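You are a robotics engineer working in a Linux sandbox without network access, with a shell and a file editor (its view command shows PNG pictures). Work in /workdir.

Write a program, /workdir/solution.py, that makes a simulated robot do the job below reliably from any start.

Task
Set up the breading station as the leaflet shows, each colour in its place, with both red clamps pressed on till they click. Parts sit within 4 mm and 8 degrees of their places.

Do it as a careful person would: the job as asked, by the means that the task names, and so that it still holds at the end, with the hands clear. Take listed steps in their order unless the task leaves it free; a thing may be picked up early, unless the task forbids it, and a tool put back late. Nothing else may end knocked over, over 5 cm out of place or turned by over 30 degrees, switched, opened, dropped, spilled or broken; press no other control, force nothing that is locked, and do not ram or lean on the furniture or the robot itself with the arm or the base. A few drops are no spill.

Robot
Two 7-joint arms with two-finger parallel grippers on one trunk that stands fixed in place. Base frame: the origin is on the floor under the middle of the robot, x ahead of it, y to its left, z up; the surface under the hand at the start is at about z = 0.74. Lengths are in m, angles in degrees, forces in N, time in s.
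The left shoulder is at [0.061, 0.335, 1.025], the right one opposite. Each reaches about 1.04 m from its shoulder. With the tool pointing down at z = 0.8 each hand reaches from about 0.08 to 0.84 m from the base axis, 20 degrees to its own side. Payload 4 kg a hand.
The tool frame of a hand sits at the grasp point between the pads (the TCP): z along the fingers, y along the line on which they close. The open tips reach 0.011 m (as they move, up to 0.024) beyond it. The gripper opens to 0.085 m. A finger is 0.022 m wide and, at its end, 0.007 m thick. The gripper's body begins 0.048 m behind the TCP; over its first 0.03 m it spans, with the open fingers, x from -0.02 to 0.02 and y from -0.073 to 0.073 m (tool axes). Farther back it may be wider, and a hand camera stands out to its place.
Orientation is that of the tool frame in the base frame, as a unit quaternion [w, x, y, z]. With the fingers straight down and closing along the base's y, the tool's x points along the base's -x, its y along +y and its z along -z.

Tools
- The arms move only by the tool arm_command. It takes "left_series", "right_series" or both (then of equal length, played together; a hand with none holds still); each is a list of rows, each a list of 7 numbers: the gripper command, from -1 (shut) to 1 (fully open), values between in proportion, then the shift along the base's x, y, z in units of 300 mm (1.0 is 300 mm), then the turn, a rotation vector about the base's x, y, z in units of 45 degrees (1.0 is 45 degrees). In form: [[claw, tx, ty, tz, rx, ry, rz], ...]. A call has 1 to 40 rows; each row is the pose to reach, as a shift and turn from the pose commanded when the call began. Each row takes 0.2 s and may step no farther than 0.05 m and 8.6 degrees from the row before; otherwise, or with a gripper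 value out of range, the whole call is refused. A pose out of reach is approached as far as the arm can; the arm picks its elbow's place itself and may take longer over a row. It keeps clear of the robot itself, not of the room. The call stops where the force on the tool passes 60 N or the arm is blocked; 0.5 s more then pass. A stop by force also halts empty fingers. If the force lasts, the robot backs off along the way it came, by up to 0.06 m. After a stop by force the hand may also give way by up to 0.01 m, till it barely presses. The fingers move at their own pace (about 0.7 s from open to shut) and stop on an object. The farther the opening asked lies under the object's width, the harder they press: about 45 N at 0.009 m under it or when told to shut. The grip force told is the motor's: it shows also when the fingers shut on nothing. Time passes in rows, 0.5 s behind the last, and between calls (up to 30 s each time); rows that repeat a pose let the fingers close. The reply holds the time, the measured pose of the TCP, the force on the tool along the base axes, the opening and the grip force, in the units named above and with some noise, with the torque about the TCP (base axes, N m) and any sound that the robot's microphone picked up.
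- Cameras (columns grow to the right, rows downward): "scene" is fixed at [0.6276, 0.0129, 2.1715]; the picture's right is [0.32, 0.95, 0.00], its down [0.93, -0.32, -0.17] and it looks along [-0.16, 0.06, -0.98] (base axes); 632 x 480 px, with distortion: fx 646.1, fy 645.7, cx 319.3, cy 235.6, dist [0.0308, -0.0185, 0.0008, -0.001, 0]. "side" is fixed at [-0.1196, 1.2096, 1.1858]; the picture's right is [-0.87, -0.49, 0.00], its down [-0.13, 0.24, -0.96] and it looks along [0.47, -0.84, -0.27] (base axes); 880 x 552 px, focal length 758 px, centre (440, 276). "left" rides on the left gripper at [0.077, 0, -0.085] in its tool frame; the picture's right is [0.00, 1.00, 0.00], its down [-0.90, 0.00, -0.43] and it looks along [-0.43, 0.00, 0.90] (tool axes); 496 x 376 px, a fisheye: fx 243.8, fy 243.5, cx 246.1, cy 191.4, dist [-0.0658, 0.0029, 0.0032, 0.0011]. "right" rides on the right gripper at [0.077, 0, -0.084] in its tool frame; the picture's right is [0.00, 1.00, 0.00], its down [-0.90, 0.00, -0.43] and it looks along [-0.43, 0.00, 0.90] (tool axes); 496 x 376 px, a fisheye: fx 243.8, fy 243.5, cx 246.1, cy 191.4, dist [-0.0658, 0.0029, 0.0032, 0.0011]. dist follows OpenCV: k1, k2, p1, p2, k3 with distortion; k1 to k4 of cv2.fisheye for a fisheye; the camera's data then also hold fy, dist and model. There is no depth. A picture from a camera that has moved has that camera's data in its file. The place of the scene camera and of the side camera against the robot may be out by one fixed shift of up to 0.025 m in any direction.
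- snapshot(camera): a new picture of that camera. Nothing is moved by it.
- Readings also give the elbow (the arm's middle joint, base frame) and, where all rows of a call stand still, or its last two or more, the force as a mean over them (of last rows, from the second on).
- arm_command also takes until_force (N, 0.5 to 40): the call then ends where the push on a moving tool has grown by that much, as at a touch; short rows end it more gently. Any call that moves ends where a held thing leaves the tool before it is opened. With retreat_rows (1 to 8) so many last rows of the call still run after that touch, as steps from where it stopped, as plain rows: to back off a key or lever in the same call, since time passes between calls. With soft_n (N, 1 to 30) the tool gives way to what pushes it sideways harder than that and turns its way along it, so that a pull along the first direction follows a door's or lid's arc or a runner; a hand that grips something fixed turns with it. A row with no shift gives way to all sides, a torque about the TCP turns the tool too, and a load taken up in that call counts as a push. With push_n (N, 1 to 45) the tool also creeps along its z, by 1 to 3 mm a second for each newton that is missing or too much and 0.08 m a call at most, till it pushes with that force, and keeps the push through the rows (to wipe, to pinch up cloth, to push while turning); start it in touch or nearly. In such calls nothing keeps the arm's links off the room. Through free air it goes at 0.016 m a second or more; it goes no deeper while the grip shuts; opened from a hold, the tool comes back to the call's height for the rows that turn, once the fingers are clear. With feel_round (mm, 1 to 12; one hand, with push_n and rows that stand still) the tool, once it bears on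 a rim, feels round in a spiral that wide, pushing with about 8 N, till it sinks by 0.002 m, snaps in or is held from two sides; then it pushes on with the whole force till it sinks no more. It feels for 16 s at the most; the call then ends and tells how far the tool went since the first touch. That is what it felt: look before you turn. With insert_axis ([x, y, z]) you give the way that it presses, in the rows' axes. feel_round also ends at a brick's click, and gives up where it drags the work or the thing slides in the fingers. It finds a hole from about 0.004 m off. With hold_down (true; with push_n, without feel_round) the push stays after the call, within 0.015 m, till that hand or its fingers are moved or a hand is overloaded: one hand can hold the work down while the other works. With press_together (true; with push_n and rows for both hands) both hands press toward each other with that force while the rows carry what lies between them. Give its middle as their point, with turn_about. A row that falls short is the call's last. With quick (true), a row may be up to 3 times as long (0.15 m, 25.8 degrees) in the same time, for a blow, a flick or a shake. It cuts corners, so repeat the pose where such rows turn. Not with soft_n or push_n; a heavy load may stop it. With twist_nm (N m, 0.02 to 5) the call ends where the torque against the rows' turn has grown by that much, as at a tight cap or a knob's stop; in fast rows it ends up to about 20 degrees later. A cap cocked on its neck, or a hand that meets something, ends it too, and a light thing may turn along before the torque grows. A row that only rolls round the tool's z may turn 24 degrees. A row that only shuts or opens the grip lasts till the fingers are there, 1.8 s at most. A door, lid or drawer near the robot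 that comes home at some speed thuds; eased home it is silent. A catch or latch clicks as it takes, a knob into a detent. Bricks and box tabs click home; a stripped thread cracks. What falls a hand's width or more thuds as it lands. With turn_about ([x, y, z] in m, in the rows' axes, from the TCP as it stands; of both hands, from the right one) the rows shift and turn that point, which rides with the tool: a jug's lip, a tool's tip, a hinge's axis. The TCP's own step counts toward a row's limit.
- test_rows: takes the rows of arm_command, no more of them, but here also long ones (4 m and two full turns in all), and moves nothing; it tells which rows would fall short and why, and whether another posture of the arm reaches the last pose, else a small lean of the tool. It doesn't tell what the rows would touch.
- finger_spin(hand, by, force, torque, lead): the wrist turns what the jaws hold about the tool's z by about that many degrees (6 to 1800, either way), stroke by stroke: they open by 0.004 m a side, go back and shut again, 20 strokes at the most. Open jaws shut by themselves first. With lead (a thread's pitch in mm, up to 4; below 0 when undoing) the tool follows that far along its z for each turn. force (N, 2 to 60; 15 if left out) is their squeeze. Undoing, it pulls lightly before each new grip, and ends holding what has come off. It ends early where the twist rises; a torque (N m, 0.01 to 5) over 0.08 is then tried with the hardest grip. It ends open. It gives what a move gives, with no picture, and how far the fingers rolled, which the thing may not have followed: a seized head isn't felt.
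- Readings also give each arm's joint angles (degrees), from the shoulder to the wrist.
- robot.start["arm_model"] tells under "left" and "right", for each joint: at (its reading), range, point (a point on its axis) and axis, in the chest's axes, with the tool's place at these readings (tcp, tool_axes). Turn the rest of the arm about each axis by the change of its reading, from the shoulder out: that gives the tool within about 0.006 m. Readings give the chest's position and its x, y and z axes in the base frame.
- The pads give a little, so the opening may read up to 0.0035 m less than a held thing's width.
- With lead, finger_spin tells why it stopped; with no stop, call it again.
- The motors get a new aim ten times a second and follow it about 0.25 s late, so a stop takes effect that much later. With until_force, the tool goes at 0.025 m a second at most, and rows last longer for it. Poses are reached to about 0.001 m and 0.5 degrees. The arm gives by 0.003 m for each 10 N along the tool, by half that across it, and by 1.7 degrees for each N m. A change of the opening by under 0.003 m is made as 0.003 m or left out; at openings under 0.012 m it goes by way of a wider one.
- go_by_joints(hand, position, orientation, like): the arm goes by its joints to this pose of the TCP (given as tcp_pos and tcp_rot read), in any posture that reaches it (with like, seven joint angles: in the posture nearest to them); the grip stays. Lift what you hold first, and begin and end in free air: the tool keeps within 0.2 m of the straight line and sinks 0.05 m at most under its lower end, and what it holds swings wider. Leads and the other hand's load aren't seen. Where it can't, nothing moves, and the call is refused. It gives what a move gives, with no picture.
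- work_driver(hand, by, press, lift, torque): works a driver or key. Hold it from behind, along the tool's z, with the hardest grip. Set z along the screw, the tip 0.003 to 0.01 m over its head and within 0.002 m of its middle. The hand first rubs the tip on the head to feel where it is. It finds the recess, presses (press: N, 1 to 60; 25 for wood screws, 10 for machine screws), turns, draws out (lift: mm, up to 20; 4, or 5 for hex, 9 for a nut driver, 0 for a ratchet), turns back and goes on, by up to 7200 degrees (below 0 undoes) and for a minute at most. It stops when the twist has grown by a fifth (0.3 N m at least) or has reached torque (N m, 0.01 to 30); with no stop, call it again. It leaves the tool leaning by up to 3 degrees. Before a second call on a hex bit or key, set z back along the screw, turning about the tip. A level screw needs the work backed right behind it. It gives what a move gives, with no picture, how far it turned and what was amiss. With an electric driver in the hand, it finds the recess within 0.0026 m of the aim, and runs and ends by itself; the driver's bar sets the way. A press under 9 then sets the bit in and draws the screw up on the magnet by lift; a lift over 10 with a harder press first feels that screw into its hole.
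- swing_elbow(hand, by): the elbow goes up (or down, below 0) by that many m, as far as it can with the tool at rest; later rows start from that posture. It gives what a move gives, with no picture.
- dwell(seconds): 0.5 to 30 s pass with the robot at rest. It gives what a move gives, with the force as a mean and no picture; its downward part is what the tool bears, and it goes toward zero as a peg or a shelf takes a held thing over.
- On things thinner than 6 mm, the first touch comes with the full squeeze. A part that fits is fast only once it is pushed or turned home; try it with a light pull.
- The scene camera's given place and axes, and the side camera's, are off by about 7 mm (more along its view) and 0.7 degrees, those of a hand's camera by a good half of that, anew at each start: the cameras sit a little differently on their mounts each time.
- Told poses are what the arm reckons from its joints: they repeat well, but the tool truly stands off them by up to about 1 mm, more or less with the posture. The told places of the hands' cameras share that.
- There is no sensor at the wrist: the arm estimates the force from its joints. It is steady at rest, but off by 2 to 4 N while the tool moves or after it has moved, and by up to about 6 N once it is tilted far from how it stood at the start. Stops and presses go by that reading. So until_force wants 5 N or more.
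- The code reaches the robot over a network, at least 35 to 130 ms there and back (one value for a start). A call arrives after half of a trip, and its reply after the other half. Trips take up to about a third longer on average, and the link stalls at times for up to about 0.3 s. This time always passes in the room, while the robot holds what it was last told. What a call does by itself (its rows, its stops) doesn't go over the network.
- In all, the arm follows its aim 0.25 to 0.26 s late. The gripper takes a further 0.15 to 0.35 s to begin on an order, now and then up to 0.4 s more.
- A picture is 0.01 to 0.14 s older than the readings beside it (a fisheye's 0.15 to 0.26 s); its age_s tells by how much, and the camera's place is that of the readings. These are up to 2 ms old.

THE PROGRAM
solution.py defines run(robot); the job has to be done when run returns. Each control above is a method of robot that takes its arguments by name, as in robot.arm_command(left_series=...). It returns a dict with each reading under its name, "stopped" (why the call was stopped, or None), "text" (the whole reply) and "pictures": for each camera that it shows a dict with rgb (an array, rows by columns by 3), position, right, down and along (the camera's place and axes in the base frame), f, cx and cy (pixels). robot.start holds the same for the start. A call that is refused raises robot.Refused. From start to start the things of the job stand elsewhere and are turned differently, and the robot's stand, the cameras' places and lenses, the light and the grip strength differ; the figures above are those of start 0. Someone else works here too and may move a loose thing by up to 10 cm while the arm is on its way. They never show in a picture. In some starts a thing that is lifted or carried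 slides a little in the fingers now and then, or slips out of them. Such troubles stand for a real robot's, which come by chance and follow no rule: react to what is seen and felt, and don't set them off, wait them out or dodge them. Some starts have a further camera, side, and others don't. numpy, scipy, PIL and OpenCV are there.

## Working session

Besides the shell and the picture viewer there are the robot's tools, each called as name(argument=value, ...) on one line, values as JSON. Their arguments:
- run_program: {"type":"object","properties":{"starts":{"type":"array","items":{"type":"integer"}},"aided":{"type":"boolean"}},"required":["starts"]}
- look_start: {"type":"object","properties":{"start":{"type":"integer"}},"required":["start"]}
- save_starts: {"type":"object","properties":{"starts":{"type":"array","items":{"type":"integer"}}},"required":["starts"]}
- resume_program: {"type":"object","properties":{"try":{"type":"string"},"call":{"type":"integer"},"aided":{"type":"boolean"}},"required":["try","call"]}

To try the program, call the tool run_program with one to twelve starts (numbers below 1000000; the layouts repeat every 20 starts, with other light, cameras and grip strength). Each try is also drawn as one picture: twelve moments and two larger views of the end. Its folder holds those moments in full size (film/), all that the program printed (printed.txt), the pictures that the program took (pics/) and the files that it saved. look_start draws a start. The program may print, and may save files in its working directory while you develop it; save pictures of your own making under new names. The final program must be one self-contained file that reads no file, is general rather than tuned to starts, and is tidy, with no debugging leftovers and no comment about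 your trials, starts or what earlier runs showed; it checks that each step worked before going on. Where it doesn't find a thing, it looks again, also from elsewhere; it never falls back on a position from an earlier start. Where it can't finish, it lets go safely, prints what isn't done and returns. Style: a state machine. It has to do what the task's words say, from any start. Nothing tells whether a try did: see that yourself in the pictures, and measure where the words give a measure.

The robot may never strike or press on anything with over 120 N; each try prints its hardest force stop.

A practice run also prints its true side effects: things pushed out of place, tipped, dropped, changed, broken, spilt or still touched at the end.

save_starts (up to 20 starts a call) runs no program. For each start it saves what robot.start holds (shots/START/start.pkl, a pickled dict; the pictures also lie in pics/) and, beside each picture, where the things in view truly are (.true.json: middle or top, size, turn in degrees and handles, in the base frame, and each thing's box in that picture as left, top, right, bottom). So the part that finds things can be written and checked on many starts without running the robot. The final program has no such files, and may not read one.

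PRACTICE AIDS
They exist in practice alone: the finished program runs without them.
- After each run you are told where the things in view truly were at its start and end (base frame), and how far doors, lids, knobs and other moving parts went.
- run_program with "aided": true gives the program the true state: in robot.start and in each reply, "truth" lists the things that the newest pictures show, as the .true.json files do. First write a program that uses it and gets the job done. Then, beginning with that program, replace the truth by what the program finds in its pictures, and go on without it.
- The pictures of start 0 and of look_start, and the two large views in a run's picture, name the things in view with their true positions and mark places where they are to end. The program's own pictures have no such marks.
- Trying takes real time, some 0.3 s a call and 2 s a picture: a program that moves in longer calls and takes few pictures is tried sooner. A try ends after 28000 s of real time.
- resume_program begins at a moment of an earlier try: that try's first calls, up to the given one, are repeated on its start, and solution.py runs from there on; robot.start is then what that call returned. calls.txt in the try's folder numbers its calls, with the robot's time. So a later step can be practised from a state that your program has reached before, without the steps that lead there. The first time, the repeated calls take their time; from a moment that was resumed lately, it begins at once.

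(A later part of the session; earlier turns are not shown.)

```bash
cd /workdir && cat src/a_head.py src/b_shapes.py src/c_vision.py
```

```text
"""Sets up the breading station as its leaflet shows.

The parts are found with the hand cameras by fitting their outlines, and a state machine takes
them to their places in the leaflet's order. Poses are 4 x 4 matrices in the robot's base frame,
in metres; angles are in degrees.
"""
import cmath
import functools
import itertools
from dataclasses import dataclass
from enum import Enum, auto

import cv2
import numpy as np
from numpy.linalg import norm
from scipy.spatial.transform import Rotation

MM = 0.001
X, Y, Z = np.eye(3)
TABLE = 0.74
TRAY_FLOOR = TABLE + 4 * MM


# ------------------------------------------------------------------------------------- geometry

def shift(x=0.0, y=0.0, z=0.0):
    pose = np.eye(4)
    pose[:3, 3] = x, y, z
    return pose


def spot(x, y, z):
    """A shift given in mm."""
    return shift(x * MM, y * MM, z * MM)


def turn(axis, degrees):
    pose = np.eye(4)
    pose[:3, :3] = cv2.Rodrigues(np.radians(degrees) * np.asarray(axis, float))[0]
    return pose


def inverse(pose):
    result = np.eye(4)
    result[:3, :3] = pose[:3, :3].T
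    result[:3, 3] = -pose[:3, :3].T @ pose[:3, 3]
    return result


def carry(pose, points):
    return np.asarray(points) @ pose[:3, :3].T + pose[:3, 3]


def unit(vectors):
    return vectors / (norm(vectors, axis=-1, keepdims=True) + 1e-12)


def wrap(degrees):
    return (degrees + 180) % 360 - 180


def turn_between(start, end):
    """The rotation vector from one pose to another, in degrees about the base axes."""
    return Rotation.from_matrix(end[:3, :3] @ start[:3, :3].T).as_rotvec(degrees=True)


def gap(one, other):
    """The distance and the angle between two poses."""
    return norm(one[:3, 3] - other[:3, 3]), norm(turn_between(one, other))


def lean(pose):
    """The angle between a pose's z and the vertical."""
    return np.degrees(np.arccos(np.clip(pose[2, 2], -1, 1)))


def heading(pose):
    """The turn of a pose about the vertical, whatever its lean."""
    return np.degrees(np.arctan2(pose[1, 0] - pose[0, 1], pose[0, 0] + pose[1, 1]))


def ramp(values, zero, one):
    return np.clip((values - zero) / (one - zero), 0, 1)


class Boxes:
    """Boxes in space, each given as (pose of its middle, half sizes)."""

    def __init__(self, boxes):
        self.rot = np.array([pose[:3, :3] for pose, _ in boxes]).reshape(-1, 3, 3)
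        self.middle = np.array([pose[:3, 3] for pose, _ in boxes]).reshape(-1, 3)
        self.half = np.array([half for _, half in boxes]).reshape(-1, 3)

    def clearances(self, points):
        """How near the points come to each box, up to 0.03 m; below zero where one is inside it."""
        nearest = np.clip(self.middle, points.min(0), points.max(0))
        near = norm(nearest - self.middle, axis=1) - norm(self.half, axis=1) < 0.03
        out = abs((points - self.middle[near, None]) @ self.rot[near]) - self.half[near, None]
        least = np.full(len(near), 0.03)
        least[near] = (norm(np.maximum(out, 0), axis=2) + np.minimum(out.max(2), 0)).min(1)
        return least

    def clearance(self, points):
        return self.clearances(points).min(initial=0.03)

    def contain(self, points):
        local = (points - self.middle[:, None]) @ self.rot
        return (abs(local) < self.half[:, None]).all(2).any(0)

    def hide(self, eye, points, slack=2 * MM, wholly=False):
        """Which points lie in or behind a box, seen from the eye; or only those wholly behind."""
        rays = points - eye
        length = norm(rays, axis=1)
        origin = (eye - self.middle)[:, None] @ self.rot
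        pace = 1 / (rays / length[:, None] @ self.rot + 1e-12)
        one, other = (-self.half[:, None] - origin) * pace, (self.half[:, None] - origin) * pace
        enter, leave = np.minimum(one, other).max(2), np.maximum(one, other).min(2)
        before = (leave if wholly else enter) < length - slack
        return (before & (leave > np.maximum(enter, 0))).any(0)


def box(x, y, z):
    """A box from its ranges along the axes, in mm."""
    spans = np.array([x, y, z], float) * MM
    return shift(*spans.mean(1)), abs(spans[:, 1] - spans[:, 0]) / 2


def moved(pose, boxes, grow=0.0):
    return [(pose @ middle, np.maximum(half + grow, 1e-5)) for middle, half in boxes]


def surface_points(boxes, step=9 * MM):
    points = []
    for middle, half in boxes:
        axes = [np.linspace(-h, h, int(np.ceil(2 * h / step)) + 1) for h in half]
        grid = np.stack(np.meshgrid(*axes), -1).reshape(-1, 3)
        points.append(carry(middle, grid[(abs(grid) > half - 1e-6).any(1)]))
    return np.concatenate(points)


# ------------------------------------------------------------------------------ the parts' shapes

def oblong(half_x, half_y, step, corner=2.0, at=(0, 0)):
    """Points along a rectangle, its corners left out, with their outward directions."""
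    xs, ys = (np.linspace(-h + corner, h - corner, int(2 * (h - corner) / step) + 2)
              if h > corner + 1 else [0] for h in (half_x, half_y))
    rows = [(x, s * half_y, 0, s) for s in (-1, 1) for x in xs]
    rows += [(s * half_x, y, s, 0) for s in (-1, 1) for y in ys]
    return np.array(rows, float) + (*at, 0, 0)


def circle(radius, count, at=(0, 0)):
    angle = np.arange(count) * 2 * np.pi / count
    out = np.c_[np.cos(angle), np.sin(angle)]
    return np.c_[out * radius + at, out]


def line(y, half_x, out, step):
    return np.array([(x, y, 0, out) for x in np.arange(-half_x, half_x + 1, step)], float)


class Shape:
    """What a thing looks like and how much room it takes. It is built up in mm.

    An edge sample has a place, a direction and the normals of the two faces that meet there.
    It shows where it is an outline, and, if it is a crease, also where both faces are seen.
    """

    def __init__(self, solids, spin=180, faces=(Z,)):
        self.solids = solids
        self.faces = faces        # those of its directions that may point up when it lies level
        self.spin = spin          # the least turn about z after which it looks alike; 0 if round
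        self.hiders = []          # those of its own solids that may cover its edges
        self.samples = []
        self.spots = []

    def edge(self, at, along, one, other, paint, crease=False, sense=0, fine=False):
        """sense is 1 where the inside is known to be the brighter side, -1 the darker."""
        self.samples.append((np.array(at) * MM, along, one, other, paint, crease, sense, fine))

    def rim(self, ring, z, paint, face=Z, inward=False, **kind):
        for x, y, *out in ring:
            side = np.array([*out, 0]) * (-1 if inward else 1)
            self.edge((x, y, z), np.cross(Z, side), face, side, paint, **kind)

    def band(self, ring, z, paint, above):
        """A change of colour round a body, with the paint above it or below."""
        for x, y, *out in ring:
            side, off = np.array([*out, 0]), Z * (-0.01 if above else 0.01)
            self.edge((x, y, z), np.cross(Z, side), side + off, side + off, paint, crease=True)

    def round_wall(self, radius, heights, paint):
        for z, angle in itertools.product(heights, range(0, 360, 15)):
            one, out, other = (turn(Z, angle + a)[:3, 0] for a in (-7.5, 0, 7.5))
            self.edge(out * radius + Z * z, Z, one, other, paint)

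    def corners(self, half_x, half_y, heights, paint):
        for z, sx, sy in itertools.product(heights, (-1, 1), (-1, 1)):
            self.edge((sx * half_x, sy * half_y, z), Z, sx * X, sy * Y, paint)

    def colour(self, xs, ys, zs, paint, weight=1.0):
        """Spots that look like the paint; with a weight below zero, spots that don't."""
        spots = list(itertools.product(xs, ys, zs))
        self.spots += [(np.array(spot) * MM, paint, weight / len(spots)) for spot in spots]

    def halo(self, ring, z, paint, weight=0.5):
        for x, y, *_ in ring:
            self.colour([x], [y], [z], paint, -weight / len(ring))

    def done(self):
        (self.at, self.along, self.one, self.other, self.paint, self.crease, self.sense,
         self.fine) = (np.array(column) for column in zip(*self.samples))
        self.points = surface_points(self.solids)
        self.core = surface_points(moved(np.eye(4), self.solids, -2 * MM), 5 * MM)
        self.middle = (self.points.min(0) + self.points.max(0)) / 2
        return self

    def resting(self, up):
        """The pose in which it rests on the plane z = 0 with that direction of its own upward."""
        axis = np.cross(up, Z) + 1e-9 * X
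        pose = turn(unit(axis * 1e9), np.degrees(np.arccos(up[2]))) @ shift(*-self.middle)
        return shift(z=-carry(pose, self.points)[:, 2].min()) @ pose

    def rests(self, level):
        """The ways in which it may come to lie: level ones, or those in which it leans on a thing."""
        ups = [unit(np.array(face, float)) for face in self.faces]
        if not level:
            ups = [turn(up, about)[:3, :3] @ turn(unit(np.cross(up, X if up[2] else Z)), tilt)[:3, :3] @ up
                   for up in ups for tilt, step in ((15, 60), (30, 45), (48, 45))
                   for about in range(0, 360, step if self.spin else 180)]
        return [self.resting(up) for up in ups]


BAYS = (-124, 0, 124)
BAY_Y, SLOT_Y, HOLE_Y = -37, 48, 87
POSTS, SHAKER_HOLES, SPOON_HOLES, BLOCK_HOLES = (-62, 62), (-150, -75, 0), (85, 155), (-27, 27)
WALNUT = np.array([1.264, 1.0, 0.84])   # the base's colour, as shares of red, green and blue
FLOOR, DECK, SLOT_RAIL, HOLE_RAIL, SHOULDER, PIN = 20, 30, 40, 44, 60, 73
OPENINGS = [box((x - wide, x + wide), (y - deep, y + deep), (FLOOR - 1, PIN))
            for xs, y, wide, deep in ((BAYS, BAY_Y, 52, 65), (BAYS, SLOT_Y, 44, 6),
                                      (SHAKER_HOLES, HOLE_Y, 22, 22), (SPOON_HOLES, HOLE_Y, 9, 9),
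                                      (POSTS, BAY_Y, 9, 9))
            for x in xs]


def base_shape():
    """x runs to the right as the leaflet draws the base, y toward the row of holes."""
    posts = [box((x - 7, x + 7), (BAY_Y - 7, BAY_Y + 7), (DECK, SHOULDER)) for x in POSTS]
    posts += [box((x - 4, x + 4), (BAY_Y - 4, BAY_Y + 4), (SHOULDER, PIN)) for x in POSTS]
    rails = [box((-190, 190), (37.5, 59), (0, SLOT_RAIL - 0.5)),
             box((-190, 190), (59.5, 112), (0, HOLE_RAIL - 0.5))]
    shape = Shape([box((-190, 190), (-112, 37), (0, DECK))] + rails + posts, spin=360)
    shape.hiders = rails + posts
    opening = dict(paint="any", inward=True, crease=True, sense=1)
    for x in BAYS:
        shape.rim(oblong(49.15, 61.7, 9, 4, (x, BAY_Y)), DECK, **opening)
        shape.rim(oblong(40.9, 3.1, 6, 3, (x, SLOT_Y)), SLOT_RAIL + 0.2, **opening)
    for x in SHAKER_HOLES:
        shape.rim(circle(19.9, 24, (x, HOLE_Y)), HOLE_RAIL + 0.2, **opening)
    for x in SPOON_HOLES:
        shape.rim(circle(6.9, 14, (x, HOLE_Y)), HOLE_RAIL + 0.2, **opening)
    outline = oblong(190.2, 112.6, 12, 4)
    shape.rim(outline[outline[:, 1] < 25], DECK, "walnut", crease=True)
    shape.rim(outline[outline[:, 1] > 62], HOLE_RAIL + 0.2, "walnut", crease=True)
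    shape.rim(line(37, 180, -1, 15), SLOT_RAIL + 0.2, "any", crease=True, sense=1, fine=True)
    for x in POSTS:
        shape.rim(circle(7.4, 12, (x, BAY_Y)), SHOULDER - 0.6, "any", crease=True, sense=1)
    shape.colour(range(-170, 171, 68), (-95, -20, 65), [DECK], "walnut")
    shape.halo(oblong(205, 128, 90), DECK, "walnut")
    return shape.done()


def pan_shape(paint):
    walls = [box((s * 46, s * 50), (-62, 62), (0, 40)) for s in (-1, 1)]
    walls += [box((-50, 50), (s * 58.5, s * 62.5), (0, 40)) for s in (-1, 1)]
    shape = Shape(walls + [box((-46, 46), (-58, 58), (0, 4))])
    shape.rim(oblong(50, 62.6, 7, 11), 39.8, paint, crease=True)
    shape.rim(oblong(47.3, 59.9, 7, 11), 39.8, "any", inward=True, crease=True, sense=1, fine=True)
    shape.rim(oblong(46.6, 59.5, 12, 14), 6, paint, face=-Z, fine=True)
    shape.colour((-38, 0, 38), (-50, -17, 17, 50), [30], paint)
    shape.halo(oblong(57, 70, 35), 40, paint)
    return shape.done()


def grid_shape():
    knob = box((-7, 7), (-7, 7), (9, 46))
    shape = Shape([box((-40, 40), (-52, 52), (0, 9.5)), knob])
    shape.hiders = [knob]
    shape.rim(oblong(39.6, 51.8, 5, 3), 9.5, "light", crease=True)
    for x, y in itertools.product(range(-32, 33, 8), range(-44, 45, 8)):
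        if abs(x) == 32 or abs(y) == 44 or (x + y + 4) % 32 == 0 and np.hypot(x, y) > 20:
            shape.rim(circle(1.95, 4, (x, y)), 9.7, "any", inward=True, crease=True, sense=1,
                      fine=True)
    shape.rim(circle(6.5, 12), 45, "black", sense=-1)
    shape.round_wall(7, (14, 22, 30, 38), "black")
    shape.colour((-28, 0, 28), (-40, -20, 20, 40), [9], "dotted", 0.6)
    shape.colour([0], [0], (20, 32, 42), "black", 0.4)
    shape.halo(oblong(46, 58, 25), 9, "dotted")
    return shape.done()


def clamp_shape():
    shape = Shape([box((-20, 20), (-13, 13), (0, 19))], faces=(Z, Y, X))
    shape.rim(oblong(19.6, 12.9, 3.5, 3), 18.7, "red")
    shape.rim(oblong(19.4, 12.4, 3.5, 3), 0.2, "red", face=-Z)
    shape.corners(19.6, 12.6, (4, 9.5, 15), "red")
    shape.colour((-15, -5, 5, 15), (-8, 0, 8), (5, 14), "red")
    shape.halo(oblong(25, 18, 12), 14, "red")
    return shape.done()


def sign_shape(paint):
    shape = Shape([box((-40, 40), (-2.5, 2.5), (0, 82))], faces=(Y,))
    ends = np.array([(s * 39.8, y, s, 0) for s in (-1, 1) for y in np.linspace(-1, 1, 6)])
    shape.rim(np.r_[line(-2.4, 36, -1, 6), line(2.4, 36, 1, 6), ends], 81.8, paint, crease=True)
    shape.rim(np.r_[line(-2.4, 36, -1, 9), line(2.4, 36, 1, 9), ends], 0.2, paint, face=-Z)
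    shape.corners(39.8, 2.4, range(4, 81, 6), paint)
    shape.colour((-35, -12, 12, 35), [0], (25, 45, 80), paint)
    shape.halo(oblong(50, 16, 12), 80, paint, 0.7)
    return shape.done()


def shaker_shape(paint):
    shape = Shape([box((-18.5, 18.5), (-12, 12), (0, 86)), box((-12, 12), (-18.5, 18.5), (0, 86))],
                  spin=0, faces=(Y,))
    shape.rim(circle(18.2, 32), 85.2, paint)
    shape.rim(circle(18.5, 32), 0.8, "any", face=-Z, fine=True)
    shape.round_wall(18.3, (73, 77, 81), paint)
    shape.round_wall(19, (35, 42, 49, 56), paint)
    shape.round_wall(18.8, (6, 15, 24), "any")
    for z, radius, above in ((71.5, 18.2, True), (60, 19, False), (30.4, 19, True)):
        shape.band(circle(radius, 32), z, paint, above)
    shape.colour((-10, 10), (-10, 10), (74, 84), paint)
    shape.halo(circle(25, 10), 85, paint)
    return shape.done()


def spoon_shape(paint, radius, length):
    """It stands on its handle's end; the bowl opens toward -y."""
    bowl = length - radius
    shape = Shape([box((-6, 6), (-6, 6), (0, bowl - radius)),
                   box((-radius, radius), (0, radius / 2), (bowl - radius, length)),
                   box((-0.8 * radius, 0.8 * radius), (0, radius),
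                       (bowl - 0.8 * radius, bowl + 0.8 * radius))], spin=360, faces=(Y, -Y))
    core = 0.68 * radius
    shape.hiders = [box((-core, core), (0, core), (bowl - core, bowl + core))]
< truncated lines 347-446 >
...pose of the camera, in its own axes,
    and `balance` its colour cast."""

    def __init__(self, picture, tool, opening, mount, balance):
        self.image = cv2.GaussianBlur(picture["rgb"].astype(np.float32), (0, 0), 0.6)
        self.focal = np.array([picture["f"], picture["fy"]])
        self.centre = np.array([picture["cx"], picture["cy"]])
        self.bend = np.array(picture["dist"])[:4]
        self.told = shift(*picture["position"])
        self.told[:3, :3] = Rotation.from_matrix(
            np.c_[picture["right"], picture["down"], picture["along"]]).as_matrix()
        self.tool = tool
        self.fingers = moved(tool, finger_boxes(opening), 1.5 * MM) + moved(tool, HAND_BODY[:2], 4 * MM)
        self.mount = mount
        self.paints = paint_maps(self.image, balance)

    @property
    def camera(self):
        return self.told @ self.mount

    def project(self, points, camera=None):
        local = carry(inverse(self.camera if camera is None else camera), points)
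        off = np.hypot(local[..., 0], local[..., 1]) + 1e-12
        angle = np.arctan2(off, local[..., 2])
        spread = angle * np.polyval([*self.bend[::-1], 1], angle ** 2)
        return local[..., :2] * (spread / off)[..., None] * self.focal + self.centre

    def sees(self, points, covers=()):
        """Which points are in the picture, with neither the fingers nor a cover before them."""
        pixels = self.project(points)
        inside = ((pixels > 4) & (pixels < np.array(self.image.shape[1::-1]) - 5)).all(1)
        inside &= norm(pixels - self.centre, axis=1) < 0.96 * self.focal[0]
        hiders = Boxes(self.fingers + list(covers))
        inside[inside] = ~hiders.hide(self.camera[:3, 3], points[inside])
        return inside


@dataclass
class Edges:
    """A shape's edges in one view: where they are on the shape, and where the picture has them."""
    at: np.ndarray
    found: np.ndarray
    across: np.ndarray
    offset: np.ndarray
    hit: np.ndarray


def visible_edges(shape, eye, fine):
    """The samples that show from an eye in the shape's frame, with their outward directions."""
    rays = unit(eye - shape.at)
    one, other = (shape.one * rays).sum(1), (shape.other * rays).sum(1)
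    outline = one * other < 0
    crease = shape.crease & (np.minimum(one, other) > 0)
    printed = (shape.one == shape.other).all(1)
    keep = (outline | crease & ~(printed & (one < 0.25))) & (fine | ~shape.fine)
    out = np.where(outline[:, None], shape.one + shape.other, shape.other - shape.one)
    out[printed] = Z * np.sign(shape.one[printed, 2:])
    sense = np.where(outline | printed, shape.sense, shape.one[:, 2] > 0.5)
    paint = np.where(outline | printed, shape.paint, "any")
    columns = [column[keep] for column in (shape.at, shape.along, out, sense, paint)]
    if hasattr(shape, "dome"):
        middle, radius = shape.dome
        ray = unit(eye - middle)
        start = unit(np.cross(ray, (0.3, 0.5, 0.8)))
        out = np.array([turn(ray, angle)[:3, :3] @ start for angle in range(0, 360, 10)])
        out = out[out[:, 1] > 0.1]
        dome = (middle + radius * out, np.cross(ray, out), out, np.zeros(len(out)),
                np.full(len(out), "any"))
        columns = [np.concatenate(pair) for pair in zip(columns, dome)]
    return columns


def find_edges(shape, pose, view, reach, covers):
    """Looks for each visible edge within `reach` pixels of where the pose puts it."""
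    eye = carry(inverse(pose), view.camera[:3, 3])
    columns = visible_edges(shape, eye, fine=reach < 3.5)
    seen = view.sees(carry(pose, columns[0]), covers)
    seen &= ~Boxes(shape.hiders).hide(eye, columns[0], slack=4 * MM)
    if not seen.any():
        return None
    at, along, out, sense, paint = (column[seen] for column in columns)
    pixels, ahead, beside = view.project(carry(pose, [at, at + along * 1e-4, at + out * 1e-4]))
    along = unit(ahead - pixels)
    across = along[:, ::-1] * (1, -1)
    across *= np.where(((beside - pixels) * across).sum(1) < 0, -1, 1)[:, None]
    steps = np.arange(-reach - 3, reach + 3.1, 0.5)
    lines = pixels[:, None] + steps[:, None] * across[:, None]
    profile = sum(sample(view.image, lines + k * along[:, None]) for k in (-1, 0, 1)) / 3
    slope = profile[:, 6:-4] - profile[:, 4:-6]
    strength = norm(slope, axis=2) * (sense[:, None] * slope.sum(2) <= 0)
    like = np.zeros(lines.shape[:2])
    for name in set(paint):
        like[paint == name] = sample(view.paints[name], lines[paint == name])
    before, level, after = strength[:, :-2], strength[:, 1:-1], strength[:, 2:]
    inside, outside, steps = like[:, 2:-10], like[:, 10:-2], steps[6:-6]
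    merit = (np.sqrt(level) * (level > before) * (level >= after) * (level > 4)
             * (0.25 + inside) * (1.25 - outside) * np.exp(-0.5 * (steps / reach) ** 2))
    best = np.arange(len(at)), merit.argmax(1)
    curve = (before + after - 2 * level)[best] - 1e-9
    offset = steps[best[1]] + 0.25 * (before - after)[best] / curve
    hit = merit[best] > 0
    offset = np.where(hit, offset, 0)
    return Edges(at, pixels + offset[:, None] * across, across, offset, hit)


def nudge(step):
    """A small move: a shift in mm, then a rotation vector in degrees."""
    return shift(*(step[:3] * MM)) @ turn(step[3:], 1)


@dataclass
class Fit:
    pose: np.ndarray
    support: float      # the share of the visible edges that the pictures bear out
    count: int          # how many edge samples were visible
    colour: float = 0.0
    views: int = 1

    @property
    def outline(self):
        """The support, counted for less where little of the shape shows."""
        return self.support * min(1, self.count / (12 + 18 * self.views))

    @property
    def merit(self):
        return self.outline * np.sqrt(ramp(self.colour, 0, 0.6))


def refine(shape, guess, views, play, reaches=(4, 3, 2, 1.5), covers=(), axes=None,
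           start=None, mount=False):
    """Fits a shape to its edges in the views.

    `play` tells how far it may be off the guess: three shifts in mm and three turns in degrees,
    about `axes` (by default the robot's, through its middle). The fit begins at the pose `start`,
    if given. A common bias of the edges is fitted along, and with `mount` the camera's mount.
    """
    if axes is None:
        axes = shift(*carry(guess, shape.middle))
    local = inverse(axes) @ guess
    spread = np.array([*play, 0.3] + [4, 4, 4, 0.5, 0.5, 0.5] * mount)
    state = np.zeros(len(spread))
    if start is not None:
        move = inverse(axes) @ start @ inverse(local)
        state[:6] = *move[:3, 3] / MM, *turn_between(np.eye(4), move)
    first_mount = views[0].mount.copy()

    def misses(values, matches):
        pose = axes @ nudge(values[:6]) @ local
        correction = first_mount @ nudge(values[7:]) if mount else None
        return values[6] + np.concatenate([
            ((view.project(carry(pose, edges.at), view.told @ correction if mount else None)
              - edges.found) * edges.across).sum(1)[edges.hit] for view, edges in matches])

    for reach in (*reaches, None):
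        pose = axes @ nudge(state[:6]) @ local
        if mount:
            views[0].mount[:] = first_mount @ nudge(state[7:])
        matches = [(view, find_edges(shape, pose, view, reach or 2.5, covers)) for view in views]
        matches = [(view, edges) for view, edges in matches if edges]
        if not any(edges.hit.any() for _, edges in matches):
            return Fit(pose, 0.0, 0)
        if reach is None:
            break
        share = np.concatenate([np.full(edges.hit.sum(), min(1, 60 / len(edges.at)))
                                for _, edges in matches])
        miss = misses(state, matches)
        slopes = np.stack([(misses(state + step, matches) - miss) / 0.01
                           for step in 0.01 * np.eye(len(state))], 1)
        step = np.zeros(len(state))
        for scale in np.array([0.8, 0.5, 0.3, 0.3]) * reach:
            weight = share / (0.4 * reach) ** 2 / (1 + ((miss + slopes @ step) / scale) ** 2) ** 2
            step = -np.linalg.solve(slopes.T * weight @ slopes + np.diag(spread ** -2),
                                    slopes.T * weight @ miss + state / spread ** 2)
        state += step
    close = np.concatenate([edges.hit * ramp(abs(edges.offset - state[6]), 1.5, 0.5)
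                            for _, edges in matches])
    return Fit(pose, close.mean(), len(close), colour_match(shape, pose, views, covers), len(views))


def fit_near(shape, guess, views, plays, covers, axes=None, hints=()):
    """Keeps close to the guess, and takes a wider play only where that fits clearly better.
    The wider fits begin at the guess, at the hinted poses and, if need be, farther out."""
    if axes is None:
        axes = shift(*carry(guess, shape.middle))
    best = refine(shape, guess, views, plays[0], covers=covers, axes=axes)
    for play, enough in zip(plays[1:], (0.88, 0.85, 0.7)):
        if best.support > enough:
            break
        starts = [axes @ nudge(sign * 1.4 * size * axis) @ inverse(axes) @ guess
                  for size, axis in zip(play, np.eye(6)) for sign in (1, -1) if size >= 5]
        freed = Fit(guess, 0.0, 0)
        for index, start in enumerate([guess, *hints, *starts]):
            if index <= len(hints) or freed.support < 0.9:
                other = refine(shape, guess, views, play, (6, 4, 3, 2, 1.5), covers, axes, start)
                freed = max(other, freed, key=lambda fit: fit.merit)
        gain = freed.support * freed.count - best.support * best.count
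        if freed.support > best.support + 0.1 and gain > max(6, 0.05 * best.count):
            best = freed
    return best


def colour_match(shape, pose, views, covers):
    """How well the spots that show have their paints, from 0 to 1."""
    spots = [spot for spot in shape.spots if spot[2] > 0]
    points = carry(pose, [at for at, _, _ in spots])
    body = Boxes(moved(pose, shape.solids))
    total, count = 0.025, 0.05
    for view in views:
        pixels = np.round(view.project(points)).astype(int)
        shown = view.sees(points, covers) & ~body.hide(view.camera[:3, 3], points, wholly=True)
        for (_, paint, weight), (u, v) in itertools.compress(zip(spots, pixels), shown):
            total, count = total + weight * view.paints[paint][v, u], count + weight
    return total / count


class Overhead:
    """Views redrawn as seen from straight above, on level planes, for a search over all poses."""

    CELL = 2.5 * MM

    def __init__(self, views, middle, radius):
        self.views = views
        self.cells = 4 * int(np.ceil(radius / self.CELL / 2))
        self.origin = np.array(middle[:2]) - (self.cells - 1) / 2 * self.CELL
        self.cache = {}

    def warps(self, z):
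        """For each view, the pixels of the plane at half a cell's pitch, and the cells it sees."""
        if z not in self.cache:
            xs, ys = self.origin[:, None] + (4 * np.arange(self.cells // 4) + 1.5) * self.CELL
            points = np.stack(np.meshgrid(xs, ys, [z]), -1)[:, :, 0]
            self.cache[z] = []
            for view in self.views:
                seen = view.sees(points.reshape(-1, 3)).reshape(points.shape[:2])
                seen = seen * unit(view.camera[:3, 3] - points)[..., 2] ** 2
                self.cache[z].append((np.float32(view.project(points)), np.float32(seen)))
        return [(cv2.resize(pixels, None, fx=8, fy=8), cv2.resize(seen, None, fx=4, fy=4))
                for pixels, seen in self.cache[z]]

    def layer(self, z, name):
        """The mean over the views of a paint, or of the edges' doubled direction, at a height."""
        if (z, name) not in self.cache:
            total, count = 0, 0.05
            for view, (pixels, seen) in zip(self.views, self.warps(z)):
                if name == "edges":
                    image = sample(view.image, pixels)
                    gx, gy = cv2.Sobel(image, -1, 1, 0) / 8, cv2.Sobel(image, -1, 0, 1) / 8
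                    xx, xy, yy = (cv2.pyrDown((a * b) @ np.ones(3, np.float32))
                                  for a, b in ((gx, gx), (gx, gy), (gy, gy)))
                    values = (xx - yy + 2j * xy) / (xx + yy + 60)
                else:
                    values = cv2.pyrDown(sample(view.paints[name], pixels))
                total, count = total + values * seen, count + seen
            self.cache[z, name] = total / count
        return self.cache[z, name]

    @staticmethod
    def template(shape, rest):
        """Terms (point, layer, weight) that add up to how well the shape fits, seen from above."""
        eye = carry(inverse(rest), (0.001, 0.002, 10))
        at, along, *_ = visible_edges(shape, eye, fine=False)
        at, along = carry(rest, at), along @ rest[:3, :3].T
        level = np.flatnonzero((abs(along[:, 2]) < 0.8) & (at[:, 2] > 2 * MM))
        level = level[np.linspace(0, len(level) - 1, min(len(level), 90)).astype(int)]
        terms = [(at[i], "edges", -complex(*unit(along[i, :2])) ** 2 / len(level)) for i in level]
        return terms + [(carry(rest, at), paint, weight) for at, paint, weight in shape.spots]

    def search(self, shape, rest, floor, count):
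        """The likeliest poses of a shape that rests on a floor in the given way, with their scores."""
        terms = self.template(shape, rest)
        span = max(np.hypot(*at[:2]) for at, _, _ in terms)
        spin = shape.spin if lean(rest) < 1 else 360
        headings = np.arange(0, spin or 1, np.clip(0.3 / span, 2, 15))
        pad, size = int(span / self.CELL) + 2, self.cells
        best, which = np.full((size, size), -9, np.float32), np.zeros((size, size))
        keys = [(round((floor + at[2]) / 0.004) * 0.004, name) for at, name, _ in terms]
        layers = {key: [np.pad(half(self.layer(*key)), pad).astype(np.float32)
                        for half in (np.real, np.imag)] for key in set(keys)}
        for angle in headings:
            score = np.zeros((size, size), np.float32)
            spun = cmath.rect(1, np.radians(angle))
            for (at, name, weight), key in zip(terms, keys):
                place = complex(*at[:2]) * spun / self.CELL
                row, column = pad + round(place.imag), pad + round(place.real)
                factor = weight * spun ** 2 if name == "edges" else complex(weight)
                for layer, share in zip(layers[key], (factor.real, factor.imag)):
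                    if share:
                        cv2.scaleAdd(layer[row:row + size, column:column + size], share, score, score)
            which[score > best] = angle
            best = np.maximum(best, score)
        rows, columns = np.nonzero(best >= cv2.dilate(best, np.ones((5, 5), np.uint8)))
        order = np.argsort(-best[rows, columns])[:count]
        return [(best[r, c], shift(*(self.origin + np.array([c, r]) * self.CELL), floor)
                 @ turn(Z, which[r, c]) @ rest) for r, c in zip(rows[order], columns[order])]
```

```bash
cd /workdir && sed -n 205,241p src/b_shapes.py; sed -n 1,66p src/c_vision.py; cat src/d_hand.py src/e_parts.py
```

```text
    core = 0.68 * radius
    shape.hiders = [box((-core, core), (0, core), (bowl - core, bowl + core))]
    shape.round_wall(6, range(4, 76, 5), paint)
    shape.rim(circle(5.7, 12), 0.5, paint, face=-Z)
    shape.rim(circle(5.7, 12), 77.5, paint)
    for angle in range(-70, 251, 10):
        out = turn(Y, -angle)[:3, 0]
        shape.edge(out * radius + Z * bowl, np.cross(Y, out), -Y, out, "any", crease=True)
    shape.dome = (Z * bowl * MM, radius * MM)
    shape.colour([0], [0], range(24, 76, 8), paint, 0.8)
    shape.colour((-0.4 * radius, 0.4 * radius), [0.4 * radius],
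                 (bowl - 0.4 * radius, bowl + 0.4 * radius), "steel", 0.2)
    return shape.done()


def block_shape():
    """The wooden block in which the spoons stand at first."""
    shape = Shape([box((-44, 44), (-14, 14), (0, 20))])
    shape.rim(oblong(43.5, 14, 5, 3), 20, "any", crease=True)
    for x in BLOCK_HOLES:
        shape.rim(circle(7, 14, (x, 0)), 20, "any", inward=True, crease=True, sense=1)
    shape.colour((-40, -12, 0, 12, 40), (-8, 8), [20], "beech")
    shape.halo(oblong(50, 20, 25), 20, "beech")
    return shape.done()


def tray_shape():
    rims = [box((s * 174, s * 180), (-115, 115), (0, 12)) for s in (-1, 1)]
    rims += [box((-180, 180), (s * 109, s * 115), (0, 12)) for s in (-1, 1)]
    shape = Shape(rims + [box((-180, 180), (-115, 115), (0, 4))])
    shape.rim(oblong(180, 115, 8, 16), 12, "steel", crease=True)
    shape.colour(range(-165, 166, 55), (-100, 0, 100), [4], "steel")
    shape.halo(oblong(192, 127, 60), 0, "steel", 1.0)
    return shape.done()


BASE, BLOCK, TRAY = base_shape(), block_shape(), tray_shape()
# --------------------------------------------------------------------------------------- vision

def finger_reach(opening):
    """How far the finger tips stand beyond the TCP; they swing forward as they shut."""
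    return np.sqrt(0.05715 ** 2 - (opening / 2 - 0.0049) ** 2) - 0.0325


def link(start, end, radius, half_width):
    """A box round a link of a finger, whose ends are given as (y, z) in mm."""
    y, z = np.subtract(end, start)
    middle = shift(0, *np.add(start, end) / 2 * MM) @ turn(X, np.degrees(np.arctan2(z, y)))
    return middle, np.array([half_width, np.hypot(y, z) / 2 + radius * 0.6, radius]) * MM


def finger_boxes(opening):
    y, z = opening / 2 / MM, finger_reach(opening) / MM
    crank = np.arctan2(z + 33, y - 5.7) - np.radians(56.6)
    elbow = (30.6 + 31.7 * np.cos(crank), -83.5 + 31.7 * np.sin(crank))
    finger = [box((-11, 11), (y, y + 7), (z - 38, z)),
              link((y + 5, z - 8), (y + 25, z - 49), 5, 9),
              link((y + 7.5, z - 44.5), (y + 25.5, z - 51), 6, 13.5),
              link((y + 7.5, z - 44.5), (13.2, -77.5), 6, 19.5),
              link((y + 25.5, z - 51), elbow, 6, 13.5),
              link(elbow, (30.6, -83.5), 7, 13.5)]
    return finger + moved(turn(Z, 180), finger)


HAND_BODY = [box((-40, 40), (-40, 40), (-130, -84)), box((-30, 30), (-36, 36), (-84, -64)),
             box((-56, -20), (-18, 18), (-110, -67)), box((60, 100), (-17, 17), (-108, -68))]
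WRIST_BODY = [box((30, 96), (-50, 50), (-160, -126)), box((-48, 48), (-48, 48), (-360, -130))]


def paint_maps(rgb, balance):
    """For each paint, how much each pixel looks like it, from 0 to 1."""
    glare = ramp(rgb[..., 0], 243, 251)     # where the red is cut off, orange looks pale
    rgb = np.clip(rgb * np.float32(balance) / 255, 0, 1)
    hue, sat, val = cv2.split(cv2.cvtColor(rgb, cv2.COLOR_RGB2HSV))
    val = val / np.percentile(val[20:220, 90:400], 80)

    def tint(middle, width, least):
        return (ramp(abs(wrap(hue - middle)), width * 1.3, width * 0.8)
                * ramp(sat, least - 0.07, least + 0.07) * ramp(val, 0.12, 0.22))

    patch = np.ones((7, 7), np.uint8)
    pits = cv2.blur(cv2.morphologyEx(val, cv2.MORPH_BLACKHAT, patch), (9, 9))
    pale = ramp(sat, 0.36, 0.2)
    return dict(
        any=np.full_like(hue, 0.5), blue=tint(217, 20, 0.27), yellow=tint(49, 12, 0.53),
        red=tint(0, 13, 0.38), purple=tint(293, 28, 0.2), green=tint(110, 35, 0.33),
        orange=np.maximum(tint(23, 8, 0.64), 0.8 * glare * tint(31, 11, 0.44)),
        beech=tint(33, 12, 0.26) * ramp(val, 0.5, 0.7),
        walnut=tint(20, 18, 0.14) * ramp(val, 0.88, 0.72), steel=pale,
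        light=pale * ramp(val, 0.45, 0.65), white=ramp(sat, 0.45, 0.15) * ramp(val, 0.45, 0.9),
        black=ramp(sat, 0.42, 0.24) * ramp(val, 0.66, 0.48),
        dotted=ramp(pits, 0.025, 0.07) * ramp(cv2.blur(sat, (5, 5)), 0.2, 0.12)
        * ramp(cv2.blur(val, (9, 9)), 0.4, 0.55))


def sample(image, pixels):
    pixels = pixels.astype(np.float32)
    return cv2.remap(image, pixels[..., 0], pixels[..., 1], cv2.INTER_LINEAR)


class View:
    """A hand camera's picture. `mount` corrects the told pose of the camera, in its own axes,
    and `balance` its colour cast."""
# ---------------------------------------------------------------------------------------- hands

DOWN = turn(Y, 180)
CAMERA = shift(0.077, 0, -0.085) @ turn(Y, -25.5)
FULL_OPENING = 0.085


def route(poses, pace=30 * MM):
    """The poses after the first, with steps put in between that are short enough for one row."""
    rows = []
    for start, end in zip(poses, poses[1:]):
        way, spin = end[:3, 3] - start[:3, 3], turn_between(start, end)
        count = int(np.ceil(max(norm(way) / pace, norm(spin) / 7.5, 1e-6)))
        for share in np.arange(1, count + 1) / count:
            rows.append(turn(spin, share) @ start)
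            rows[-1][:3, 3] = start[:3, 3] + share * way
    return rows


def sweep(start, end, turns):
    """Poses along a straight line that tip the shortest way, and spin about their own z by the
    least angle and so many full turns."""
    axis, way = np.cross(start[:3, 2], end[:3, 2]), end[:3, 3] - start[:3, 3]
    tip = unit(axis) * np.degrees(np.arctan2(norm(axis), start[:3, 2] @ end[:3, 2]))
    spin = heading(inverse(turn(tip, 1) @ start) @ end) + 360 * turns
    count = int(max(norm(way) / 0.028, np.hypot(spin, norm(tip)) / 7)) + 1
    poses = []
    for share in np.arange(count + 1) / count:
        poses.append(turn(tip, share) @ start @ turn(Z, share * spin))
        poses[-1][:3, 3] = start[:3, 3] + share * way
    return poses


def raised(pose, height):
    return shift(z=max(0.0, height - pose[2, 3])) @ pose


class Hand:
    """One arm with its gripper and camera."""

    UPPER_ARM, FOREARM, WRIST = 0.42, 0.314, 0.31
    NEAREST, FARTHEST = 0.255, 0.715    # the wrist's working range, from the shoulder
    AHEAD = 0.14                        # how far it stays in front of the shoulders

    def __init__(self, robot, name):
        self.robot, self.name = robot, name
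        self.side = 1 if name == "left" else -1
        self.shoulder = np.add(robot.start["chest position"], robot.start["arm_model"][name]["point"][1])
        self.mount, self.balance = np.eye(4), np.ones(3)
        self.calibrated = False
        self.clicked = False
        self.asked = FULL_OPENING
        self.read(robot.start)

    # Orders to the robot

    def read(self, reply):
        w, *xyz = reply[f"{self.name}_tcp_rot"]
        self.pose = shift(*reply[f"{self.name}_tcp_pos"])
        self.pose[:3, :3] = Rotation.from_quat([*xyz, w]).as_matrix()
        self.opening = float(np.clip(reply[f"{self.name}_gripper_width"], 0, FULL_OPENING))
        self.joints = reply[f"{self.name}_joint angles"]
        self.elbow = np.array(reply[f"{self.name}_elbow"]) - self.shoulder
        self.force = np.array(reply[f"{self.name}_contact_force"])
        heard = reply["text"].partition("heard")[2]
        self.clicked |= "snap" in heard or "click" in heard

    def order(self, control, **arguments):
        """Runs one of the robot's controls, and tells whether it was neither refused nor stopped."""
        try:
            reply = control(**arguments)
        except self.robot.Refused as refusal:
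            print(f"The {self.name} arm's order was refused: {refusal}")
            return False
        self.read(reply)
        return not reply["stopped"]

    def look(self):
        reply = self.robot.snapshot(camera=self.name)
        return View(reply["pictures"][self.name], self.pose, self.opening, self.mount, self.balance)

    def series(self, poses):
        """The rows for the poses; their turns run on past half a turn."""
        rows, spin = [], np.zeros(3)
        for pose in poses:
            short = turn_between(self.pose, pose)
            spin = min(short, short - 360 * unit(short), key=lambda option: norm(option - spin))
            rows.append((2 * self.asked / FULL_OPENING - 1, *(pose[:3, 3] - self.pose[:3, 3]) / 0.3,
                         *spin / 45))
        return {f"{self.name}_series": np.array(rows).tolist()}

    def follow(self, poses, settle=2, **options):
        """Goes through the poses, one to a row, and tells whether it got to the last."""
        poses = list(poses) + [poses[-1]] * settle
        while poses:
            batch = list(itertools.takewhile(lambda pose: gap(self.pose, pose)[1] < 165, poses[:40]))
            if not self.order(self.robot.arm_command, **self.series(batch), **options):
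                return False
            distance, angle = gap(self.pose, batch[-1])
            if distance > 0.01 or angle > 4:
                return False
            poses = poses[len(batch):]
        return True

    def move(self, *poses, pace=30 * MM, **options):
        return self.follow(route([self.pose, *poses], pace), **options)

    def can_pass(self, stations):
        """Asks the robot whether the arm gets from here to these poses, one after the other."""
        poses, roll = [self.pose], self.roll()
        for station in stations:
            way, roll = self.swing(poses[-1], roll, station)
            poses += [self.within_reach(pose) for pose in way[8:-1:8]] + [station]
        try:
            return "short" not in self.robot.test_rows(**self.series(poses[1:]))["text"]
        except self.robot.Refused:
            return True

    def grip(self, opening):
        self.asked = min(opening, FULL_OPENING)
        self.follow([self.pose], settle=1)

    def ease(self):
        """Gives way till the tool barely presses."""
        for _ in range(8):
            if norm(self.force) > 8:
                self.follow([shift(*(0.25 * MM * self.force)) @ self.pose], settle=1)

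    def feel_in(self, force, width):
        """Feels round for the opening under what it holds, and presses that down into it."""
        self.follow([self.pose], push_n=force, feel_round=width, insert_axis=[0, 0, -1])
        self.ease()

    def mend_posture(self, empty=True):
        """Raises the elbow if the hand is empty, and undoes a flip of the shoulder or the wrist."""
        if empty and self.high_elbow(self.pose)[2] - self.elbow[2] > 0.025:
            self.order(self.robot.swing_elbow, hand=self.name, by=0.3)
        if self.joints[1] < 0 or self.joints[5] < -25:
            self.untwist()

    def untwist(self):
        """Rises clear of everything, and goes back to the usual posture."""
        self.move(self.within_reach(raised(self.pose, 1.08), 0.02))
        pose = self.upright((0.4, 0.45 * self.side, 1.08), 0)
        like = [-self.side * self.bearing(pose[:3, 3]), 10, 0, 85, 0, 85, 0]
        *xyz, w = Rotation.from_matrix(pose[:3, :3]).as_quat().tolist()
        self.order(self.robot.go_by_joints, hand=self.name, position=pose[:3, 3].tolist(),
                   orientation=[w, *xyz], like=np.array(like).tolist())

    # What the arm can do

    def bearing(self, point):
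        return np.degrees(np.arctan2(*(point - self.shoulder)[1::-1]))

    def wrist(self, pose):
        """The wrist's place for a pose of the tool, from the shoulder."""
        return pose[:3, 3] - self.WRIST * pose[:3, 2] - self.shoulder

    def high_elbow(self, pose):
        """The elbow's highest place for a pose of the tool, from the shoulder."""
        wrist = self.wrist(pose)
        span = norm(wrist)
        ahead = wrist / span
        along = min(self.UPPER_ARM, (self.UPPER_ARM ** 2 - self.FOREARM ** 2 + span ** 2) / (2 * span))
        return along * ahead + np.sqrt(self.UPPER_ARM ** 2 - along ** 2) * unit(Z - ahead[2] * ahead)

    def forearm(self, pose):
        """The forearm's direction for a pose of the tool, and the direction that is up from it."""
        wrist = self.wrist(pose)
        ahead, level = unit(wrist - self.high_elbow(pose)), unit(wrist * (1, 1, 0))
        return ahead, (ahead @ level) * Z - ahead[2] * level

    def roll_at(self, pose):
        """The wrist's roll for a pose of the tool. Near a straight wrist the elbow gives way."""
        ahead, up = self.forearm(pose)
        x, y, _ = (ahead + 0.35 * up) @ pose[:3, :3]
        return np.degrees(np.arctan2(-y, x))

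    def roll(self):
        """The roll that the wrist would have with the elbow up; it may exceed half a turn."""
        now = self.side * self.joints[6]
        return now + wrap(self.roll_at(self.pose) - now)

    def strain(self, *poses):
        """How near the poses come to the arm's limits: 0 is at ease, infinite is beyond them."""
        worst = 0.0
        for pose in poses:
            wrist, span = self.wrist(pose), norm(self.wrist(pose))
            if not (self.NEAREST < span < self.FARTHEST and wrist[0] > self.AHEAD):
                return np.inf
            straight, upward = np.dot(self.forearm(pose), pose[:3, 2])
            bend = np.degrees(np.arccos(straight))
            if bend > 108 or upward > 0.25:
                return np.inf
            limits = ((span, 0.65, self.FARTHEST), (span, 0.35, self.NEAREST),
                      (wrist[0], 0.24, self.AHEAD), (-self.side * wrist[1], 0.45, 0.7),
                      (abs(self.roll_at(pose)), 130, 200), (bend, 35, 0), (bend, 92, 112),
                      (upward, -0.25, 0.25))
            worst = max(worst, sum(2 * min(1, max(0, (value - easy) / (hard - easy))) ** 2
                                   for value, easy, hard in limits))
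        return worst

    def within_reach(self, pose, margin=0.0):
        """The pose, moved level as far as it takes for the arm to reach it with its elbow ahead."""
        wrist = self.wrist(pose)
        way = np.array([max(wrist[0], self.AHEAD), wrist[1]])
        nearest, farthest = (np.sqrt(max(span ** 2 - wrist[2] ** 2, 0.0))
                             for span in (self.NEAREST + margin, self.FARTHEST - margin))
        upright = 0.06 + np.sqrt(max(self.FOREARM ** 2 - (self.UPPER_ARM - wrist[2]) ** 2, 0.0))
        level = min(max(norm(way), nearest, upright), farthest)
        return shift(*(level * unit(way) - wrist[:2])) @ pose

    def swing(self, start, roll, end):
        """Poses from one to another, the way round that the wrist allows, and its roll at the end."""
        options = []
        for turns in (0, -1, 1):
            way = sweep(start, end, turns)
            final = roll + wrap(np.diff([self.roll_at(pose) for pose in way])).sum()
            options.append((max(abs(final), 186), abs(final - roll), way, final))
        return min(options, key=lambda option: option[:2])[2:]

    def upright(self, point, roll):
        """The pose at a point in which the tool points down and the wrist has that roll."""
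        return shift(*point) @ turn(Z, self.bearing(point) + 180 - roll) @ DOWN

    def viewpoint(self, point, roll, pitch, distance):
        """A pose of the tool from which the camera looks at a point."""
        pose = self.upright(point, roll) @ turn(Y, pitch - 25.5) @ shift(z=-distance)
        return self.within_reach(pose @ inverse(CAMERA), 0.03)
# ---------------------------------------------------------------- the parts, in the leaflet's order

@dataclass(eq=False)
class Grasp:
    pose: np.ndarray    # the tool in the part's frame
    width: float        # what the fingers span
    opening: float      # how far they open to reach it and to let it go
    cost: float


class Thing:
    def __init__(self, name, shape, pose=None):
        self.name, self.shape = name, shape
        self.pose = pose        # where it is, as far as known
        self.merit = 0.0        # of the fit that found it there

    def solids(self):
        return [] if self.pose is None else moved(self.pose, self.shape.solids)


class Part(Thing):
    def __init__(self, name, step, shape, grasps, seat, mouth, rack=(), snaps=False, bias=0.0):
        super().__init__(name, shape)
        self.step, self.grasps = step, grasps
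        self.seat = seat        # its place in the base's frame
        self.mouth = mouth      # how far above that place it enters its opening
        self.rack = rack        # the room taken by what it stands in at first, in its own frame
        self.snaps = snaps      # it has to be pressed till it clicks
        self.bias = bias        # how far along its y its foot is set, so that it stays upright
        self.stand = []         # its rack, where that was seen
        self.last = None        # where it was before it got lost
        self.doubted = []       # where it was thought to be, but a closer look did not show it
        self.barred = set()     # the hands and grasps that did not work where it is now
        self.snapped = self.placed = False
        self.setbacks = 0

    def lose(self):
        if self.pose is not None:
            self.last, self.pose, self.merit, self.placed = self.pose, None, 0.0, False
            self.barred.clear()

    def bar(self, hand, grasp):
        self.barred |= {(hand, other) for other in self.grasps if gap(other.pose, grasp.pose)[1] < 22}


def pinches(frame, closings, tilts, width, beyond, play=18, cost=0.0):
    """Grasps at a frame, with sizes in mm. The fingers close along its y, turned by each of the
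    closings; the tool tilts about that line, and the tips reach beyond the frame's origin."""
    back = shift(z=beyond * MM - finger_reach(width * MM))
    return [Grasp(frame @ turn(Z, closing) @ turn(Y, tilt) @ DOWN @ back, width * MM,
                  min((width + play) * MM, FULL_OPENING), cost)
            for closing, tilt in itertools.product(closings, tilts)]


def side_pinches(z, closings, width, depth, play=18, cost=1.0):
    """Grasps for a part that lies: the fingers' corners reach `depth` past its axis."""
    grasps = []
    for tilt in (30, 45, 60, 75, 90):
        beyond = (depth - 11 * np.cos(np.radians(tilt))) / np.sin(np.radians(tilt))
        grasps += pinches(spot(0, 0, z), closings, (tilt, -tilt), width, beyond, play, cost)
    return grasps


TILTS, ALL_ROUND = range(-40, 41, 10), range(0, 360, 15)


def pan_grasps():
    walls = ((0, 60.7), (90, 48.2), (180, 60.7), (270, 48.2))
    return [grasp for (side, y), (z, cost) in itertools.product(walls, ((25, 0), (33, 0.3)))
            for grasp in pinches(turn(Z, side) @ spot(0, y, 33) @ turn(X, -5) @ spot(0, 0, z - 33),
                                 (0, 180), TILTS, 2.6, 8, cost=cost)]


def grid_grasps():
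    return [grasp for z, cost in ((28, 0), (34, 0.3))
            for grasp in pinches(spot(0, 0, z), ALL_ROUND, TILTS, 14, 10, cost=cost)]


def clamp_grasps():
    grasps = []
    for across, width in ((turn(Z, 90), 40), (turn(Z, 0), 26)):
        for x, (z, cost) in itertools.product((0, -6, 6), ((12, 0), (16.5, 0.8))):
            grasps += pinches(across @ spot(x, 0, z), (0, 180), (*TILTS, -5, 5), width, 6, 14,
                              cost + abs(x) / 8)
        grasps += pinches(across @ spot(0, 0, 15), (0, 180), (-60, -50, 50, 60), width, 4, 14, 0.8)
    return grasps


def sign_grasps():
    grasps = [grasp for x, (z, cost) in itertools.product((0, -13, 13, -26, 26), ((64, 0), (73, 0.3)))
              for grasp in pinches(spot(x, 0, z), (0, 180), TILTS, 5, 10, cost=cost + abs(x) / 60)]
    return grasps + [grasp for z in (45, 58) for grasp in side_pinches(z, (90, 270), 80, 1.2, cost=1.5)]


def shaker_grasps():
    return (pinches(spot(0, 0, 69), ALL_ROUND, TILTS, 37.3, 10, play=14)
            + pinches(spot(0, 0, 77), ALL_ROUND, TILTS, 36.6, 10, play=14, cost=0.3)
            + side_pinches(68, ALL_ROUND, 37.3, 13, play=14))


def spoon_grasps(shape):
    """By the bowl, or by the handle where the fingers get past the bowl."""
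    radius, height = shape.dome[1] / MM, shape.dome[0][2] / MM
    bowl = np.array([(spot(0, 0, height) @ turn(Z, about) @ turn(Y, up) @ spot(radius, 0, 0))[:3, 3]
                     for about in range(0, 181, 15) for up in range(-90, 91, 15)])
    grasps = pinches(spot(0, radius / 2, height), (0, 180), TILTS, radius, radius - 2.5, play=16)
    for z, (depth, cost) in itertools.product((50, 65), ((9, 1), (4.5, 1.3))):
        for grasp in side_pinches(z, ALL_ROUND, 12, depth, cost=cost):
            fingers = finger_boxes(grasp.width) + finger_boxes(grasp.opening)
            if Boxes(moved(grasp.pose, fingers)).clearance(bowl) > 2.5 * MM:
                grasps.append(grasp)
    return grasps


def station_parts():
    grid, clamp = grid_shape(), clamp_shape()
    parts = []
    for x, paint in zip(BAYS, ("white", "blue", "yellow")):
        parts += [
            Part(f"{paint} pan", 2, pan_shape(paint), pan_grasps(), spot(x, BAY_Y, FLOOR), 10 * MM),
            Part("grid", 3, grid, grid_grasps(), spot(x, BAY_Y, FLOOR + 4), 36 * MM),
            Part(f"{paint} sign", 5, sign_shape(paint), sign_grasps(), spot(x, SLOT_Y, FLOOR), 20 * MM,
                 rack=[box((-45, 45), (-14, 14), (0, 19))])]
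    for x in POSTS:
        parts.append(Part("clamp", 4, clamp, clamp_grasps(), spot(x, BAY_Y, SHOULDER), 13 * MM,
                          snaps=True))
    for x, paint in zip(SHAKER_HOLES, ("blue", "black", "purple")):
        parts.append(Part(f"{paint} shaker", 6, shaker_shape(paint), shaker_grasps(),
                          spot(x, HOLE_Y, FLOOR), 24 * MM))
    for x, (paint, *size) in zip(SPOON_HOLES, (("green", 13.5, 114), ("orange", 19.5, 126.5))):
        shape = spoon_shape(paint, *size)
        parts.append(Part(f"{paint} spoon", 7, shape, spoon_grasps(shape), spot(x, HOLE_Y, FLOOR),
                          24 * MM, rack=[box((-17, 17), (-14, 14), (0, 19))], bias=0.7 * MM))
    return sorted(parts, key=lambda part: part.step)
```

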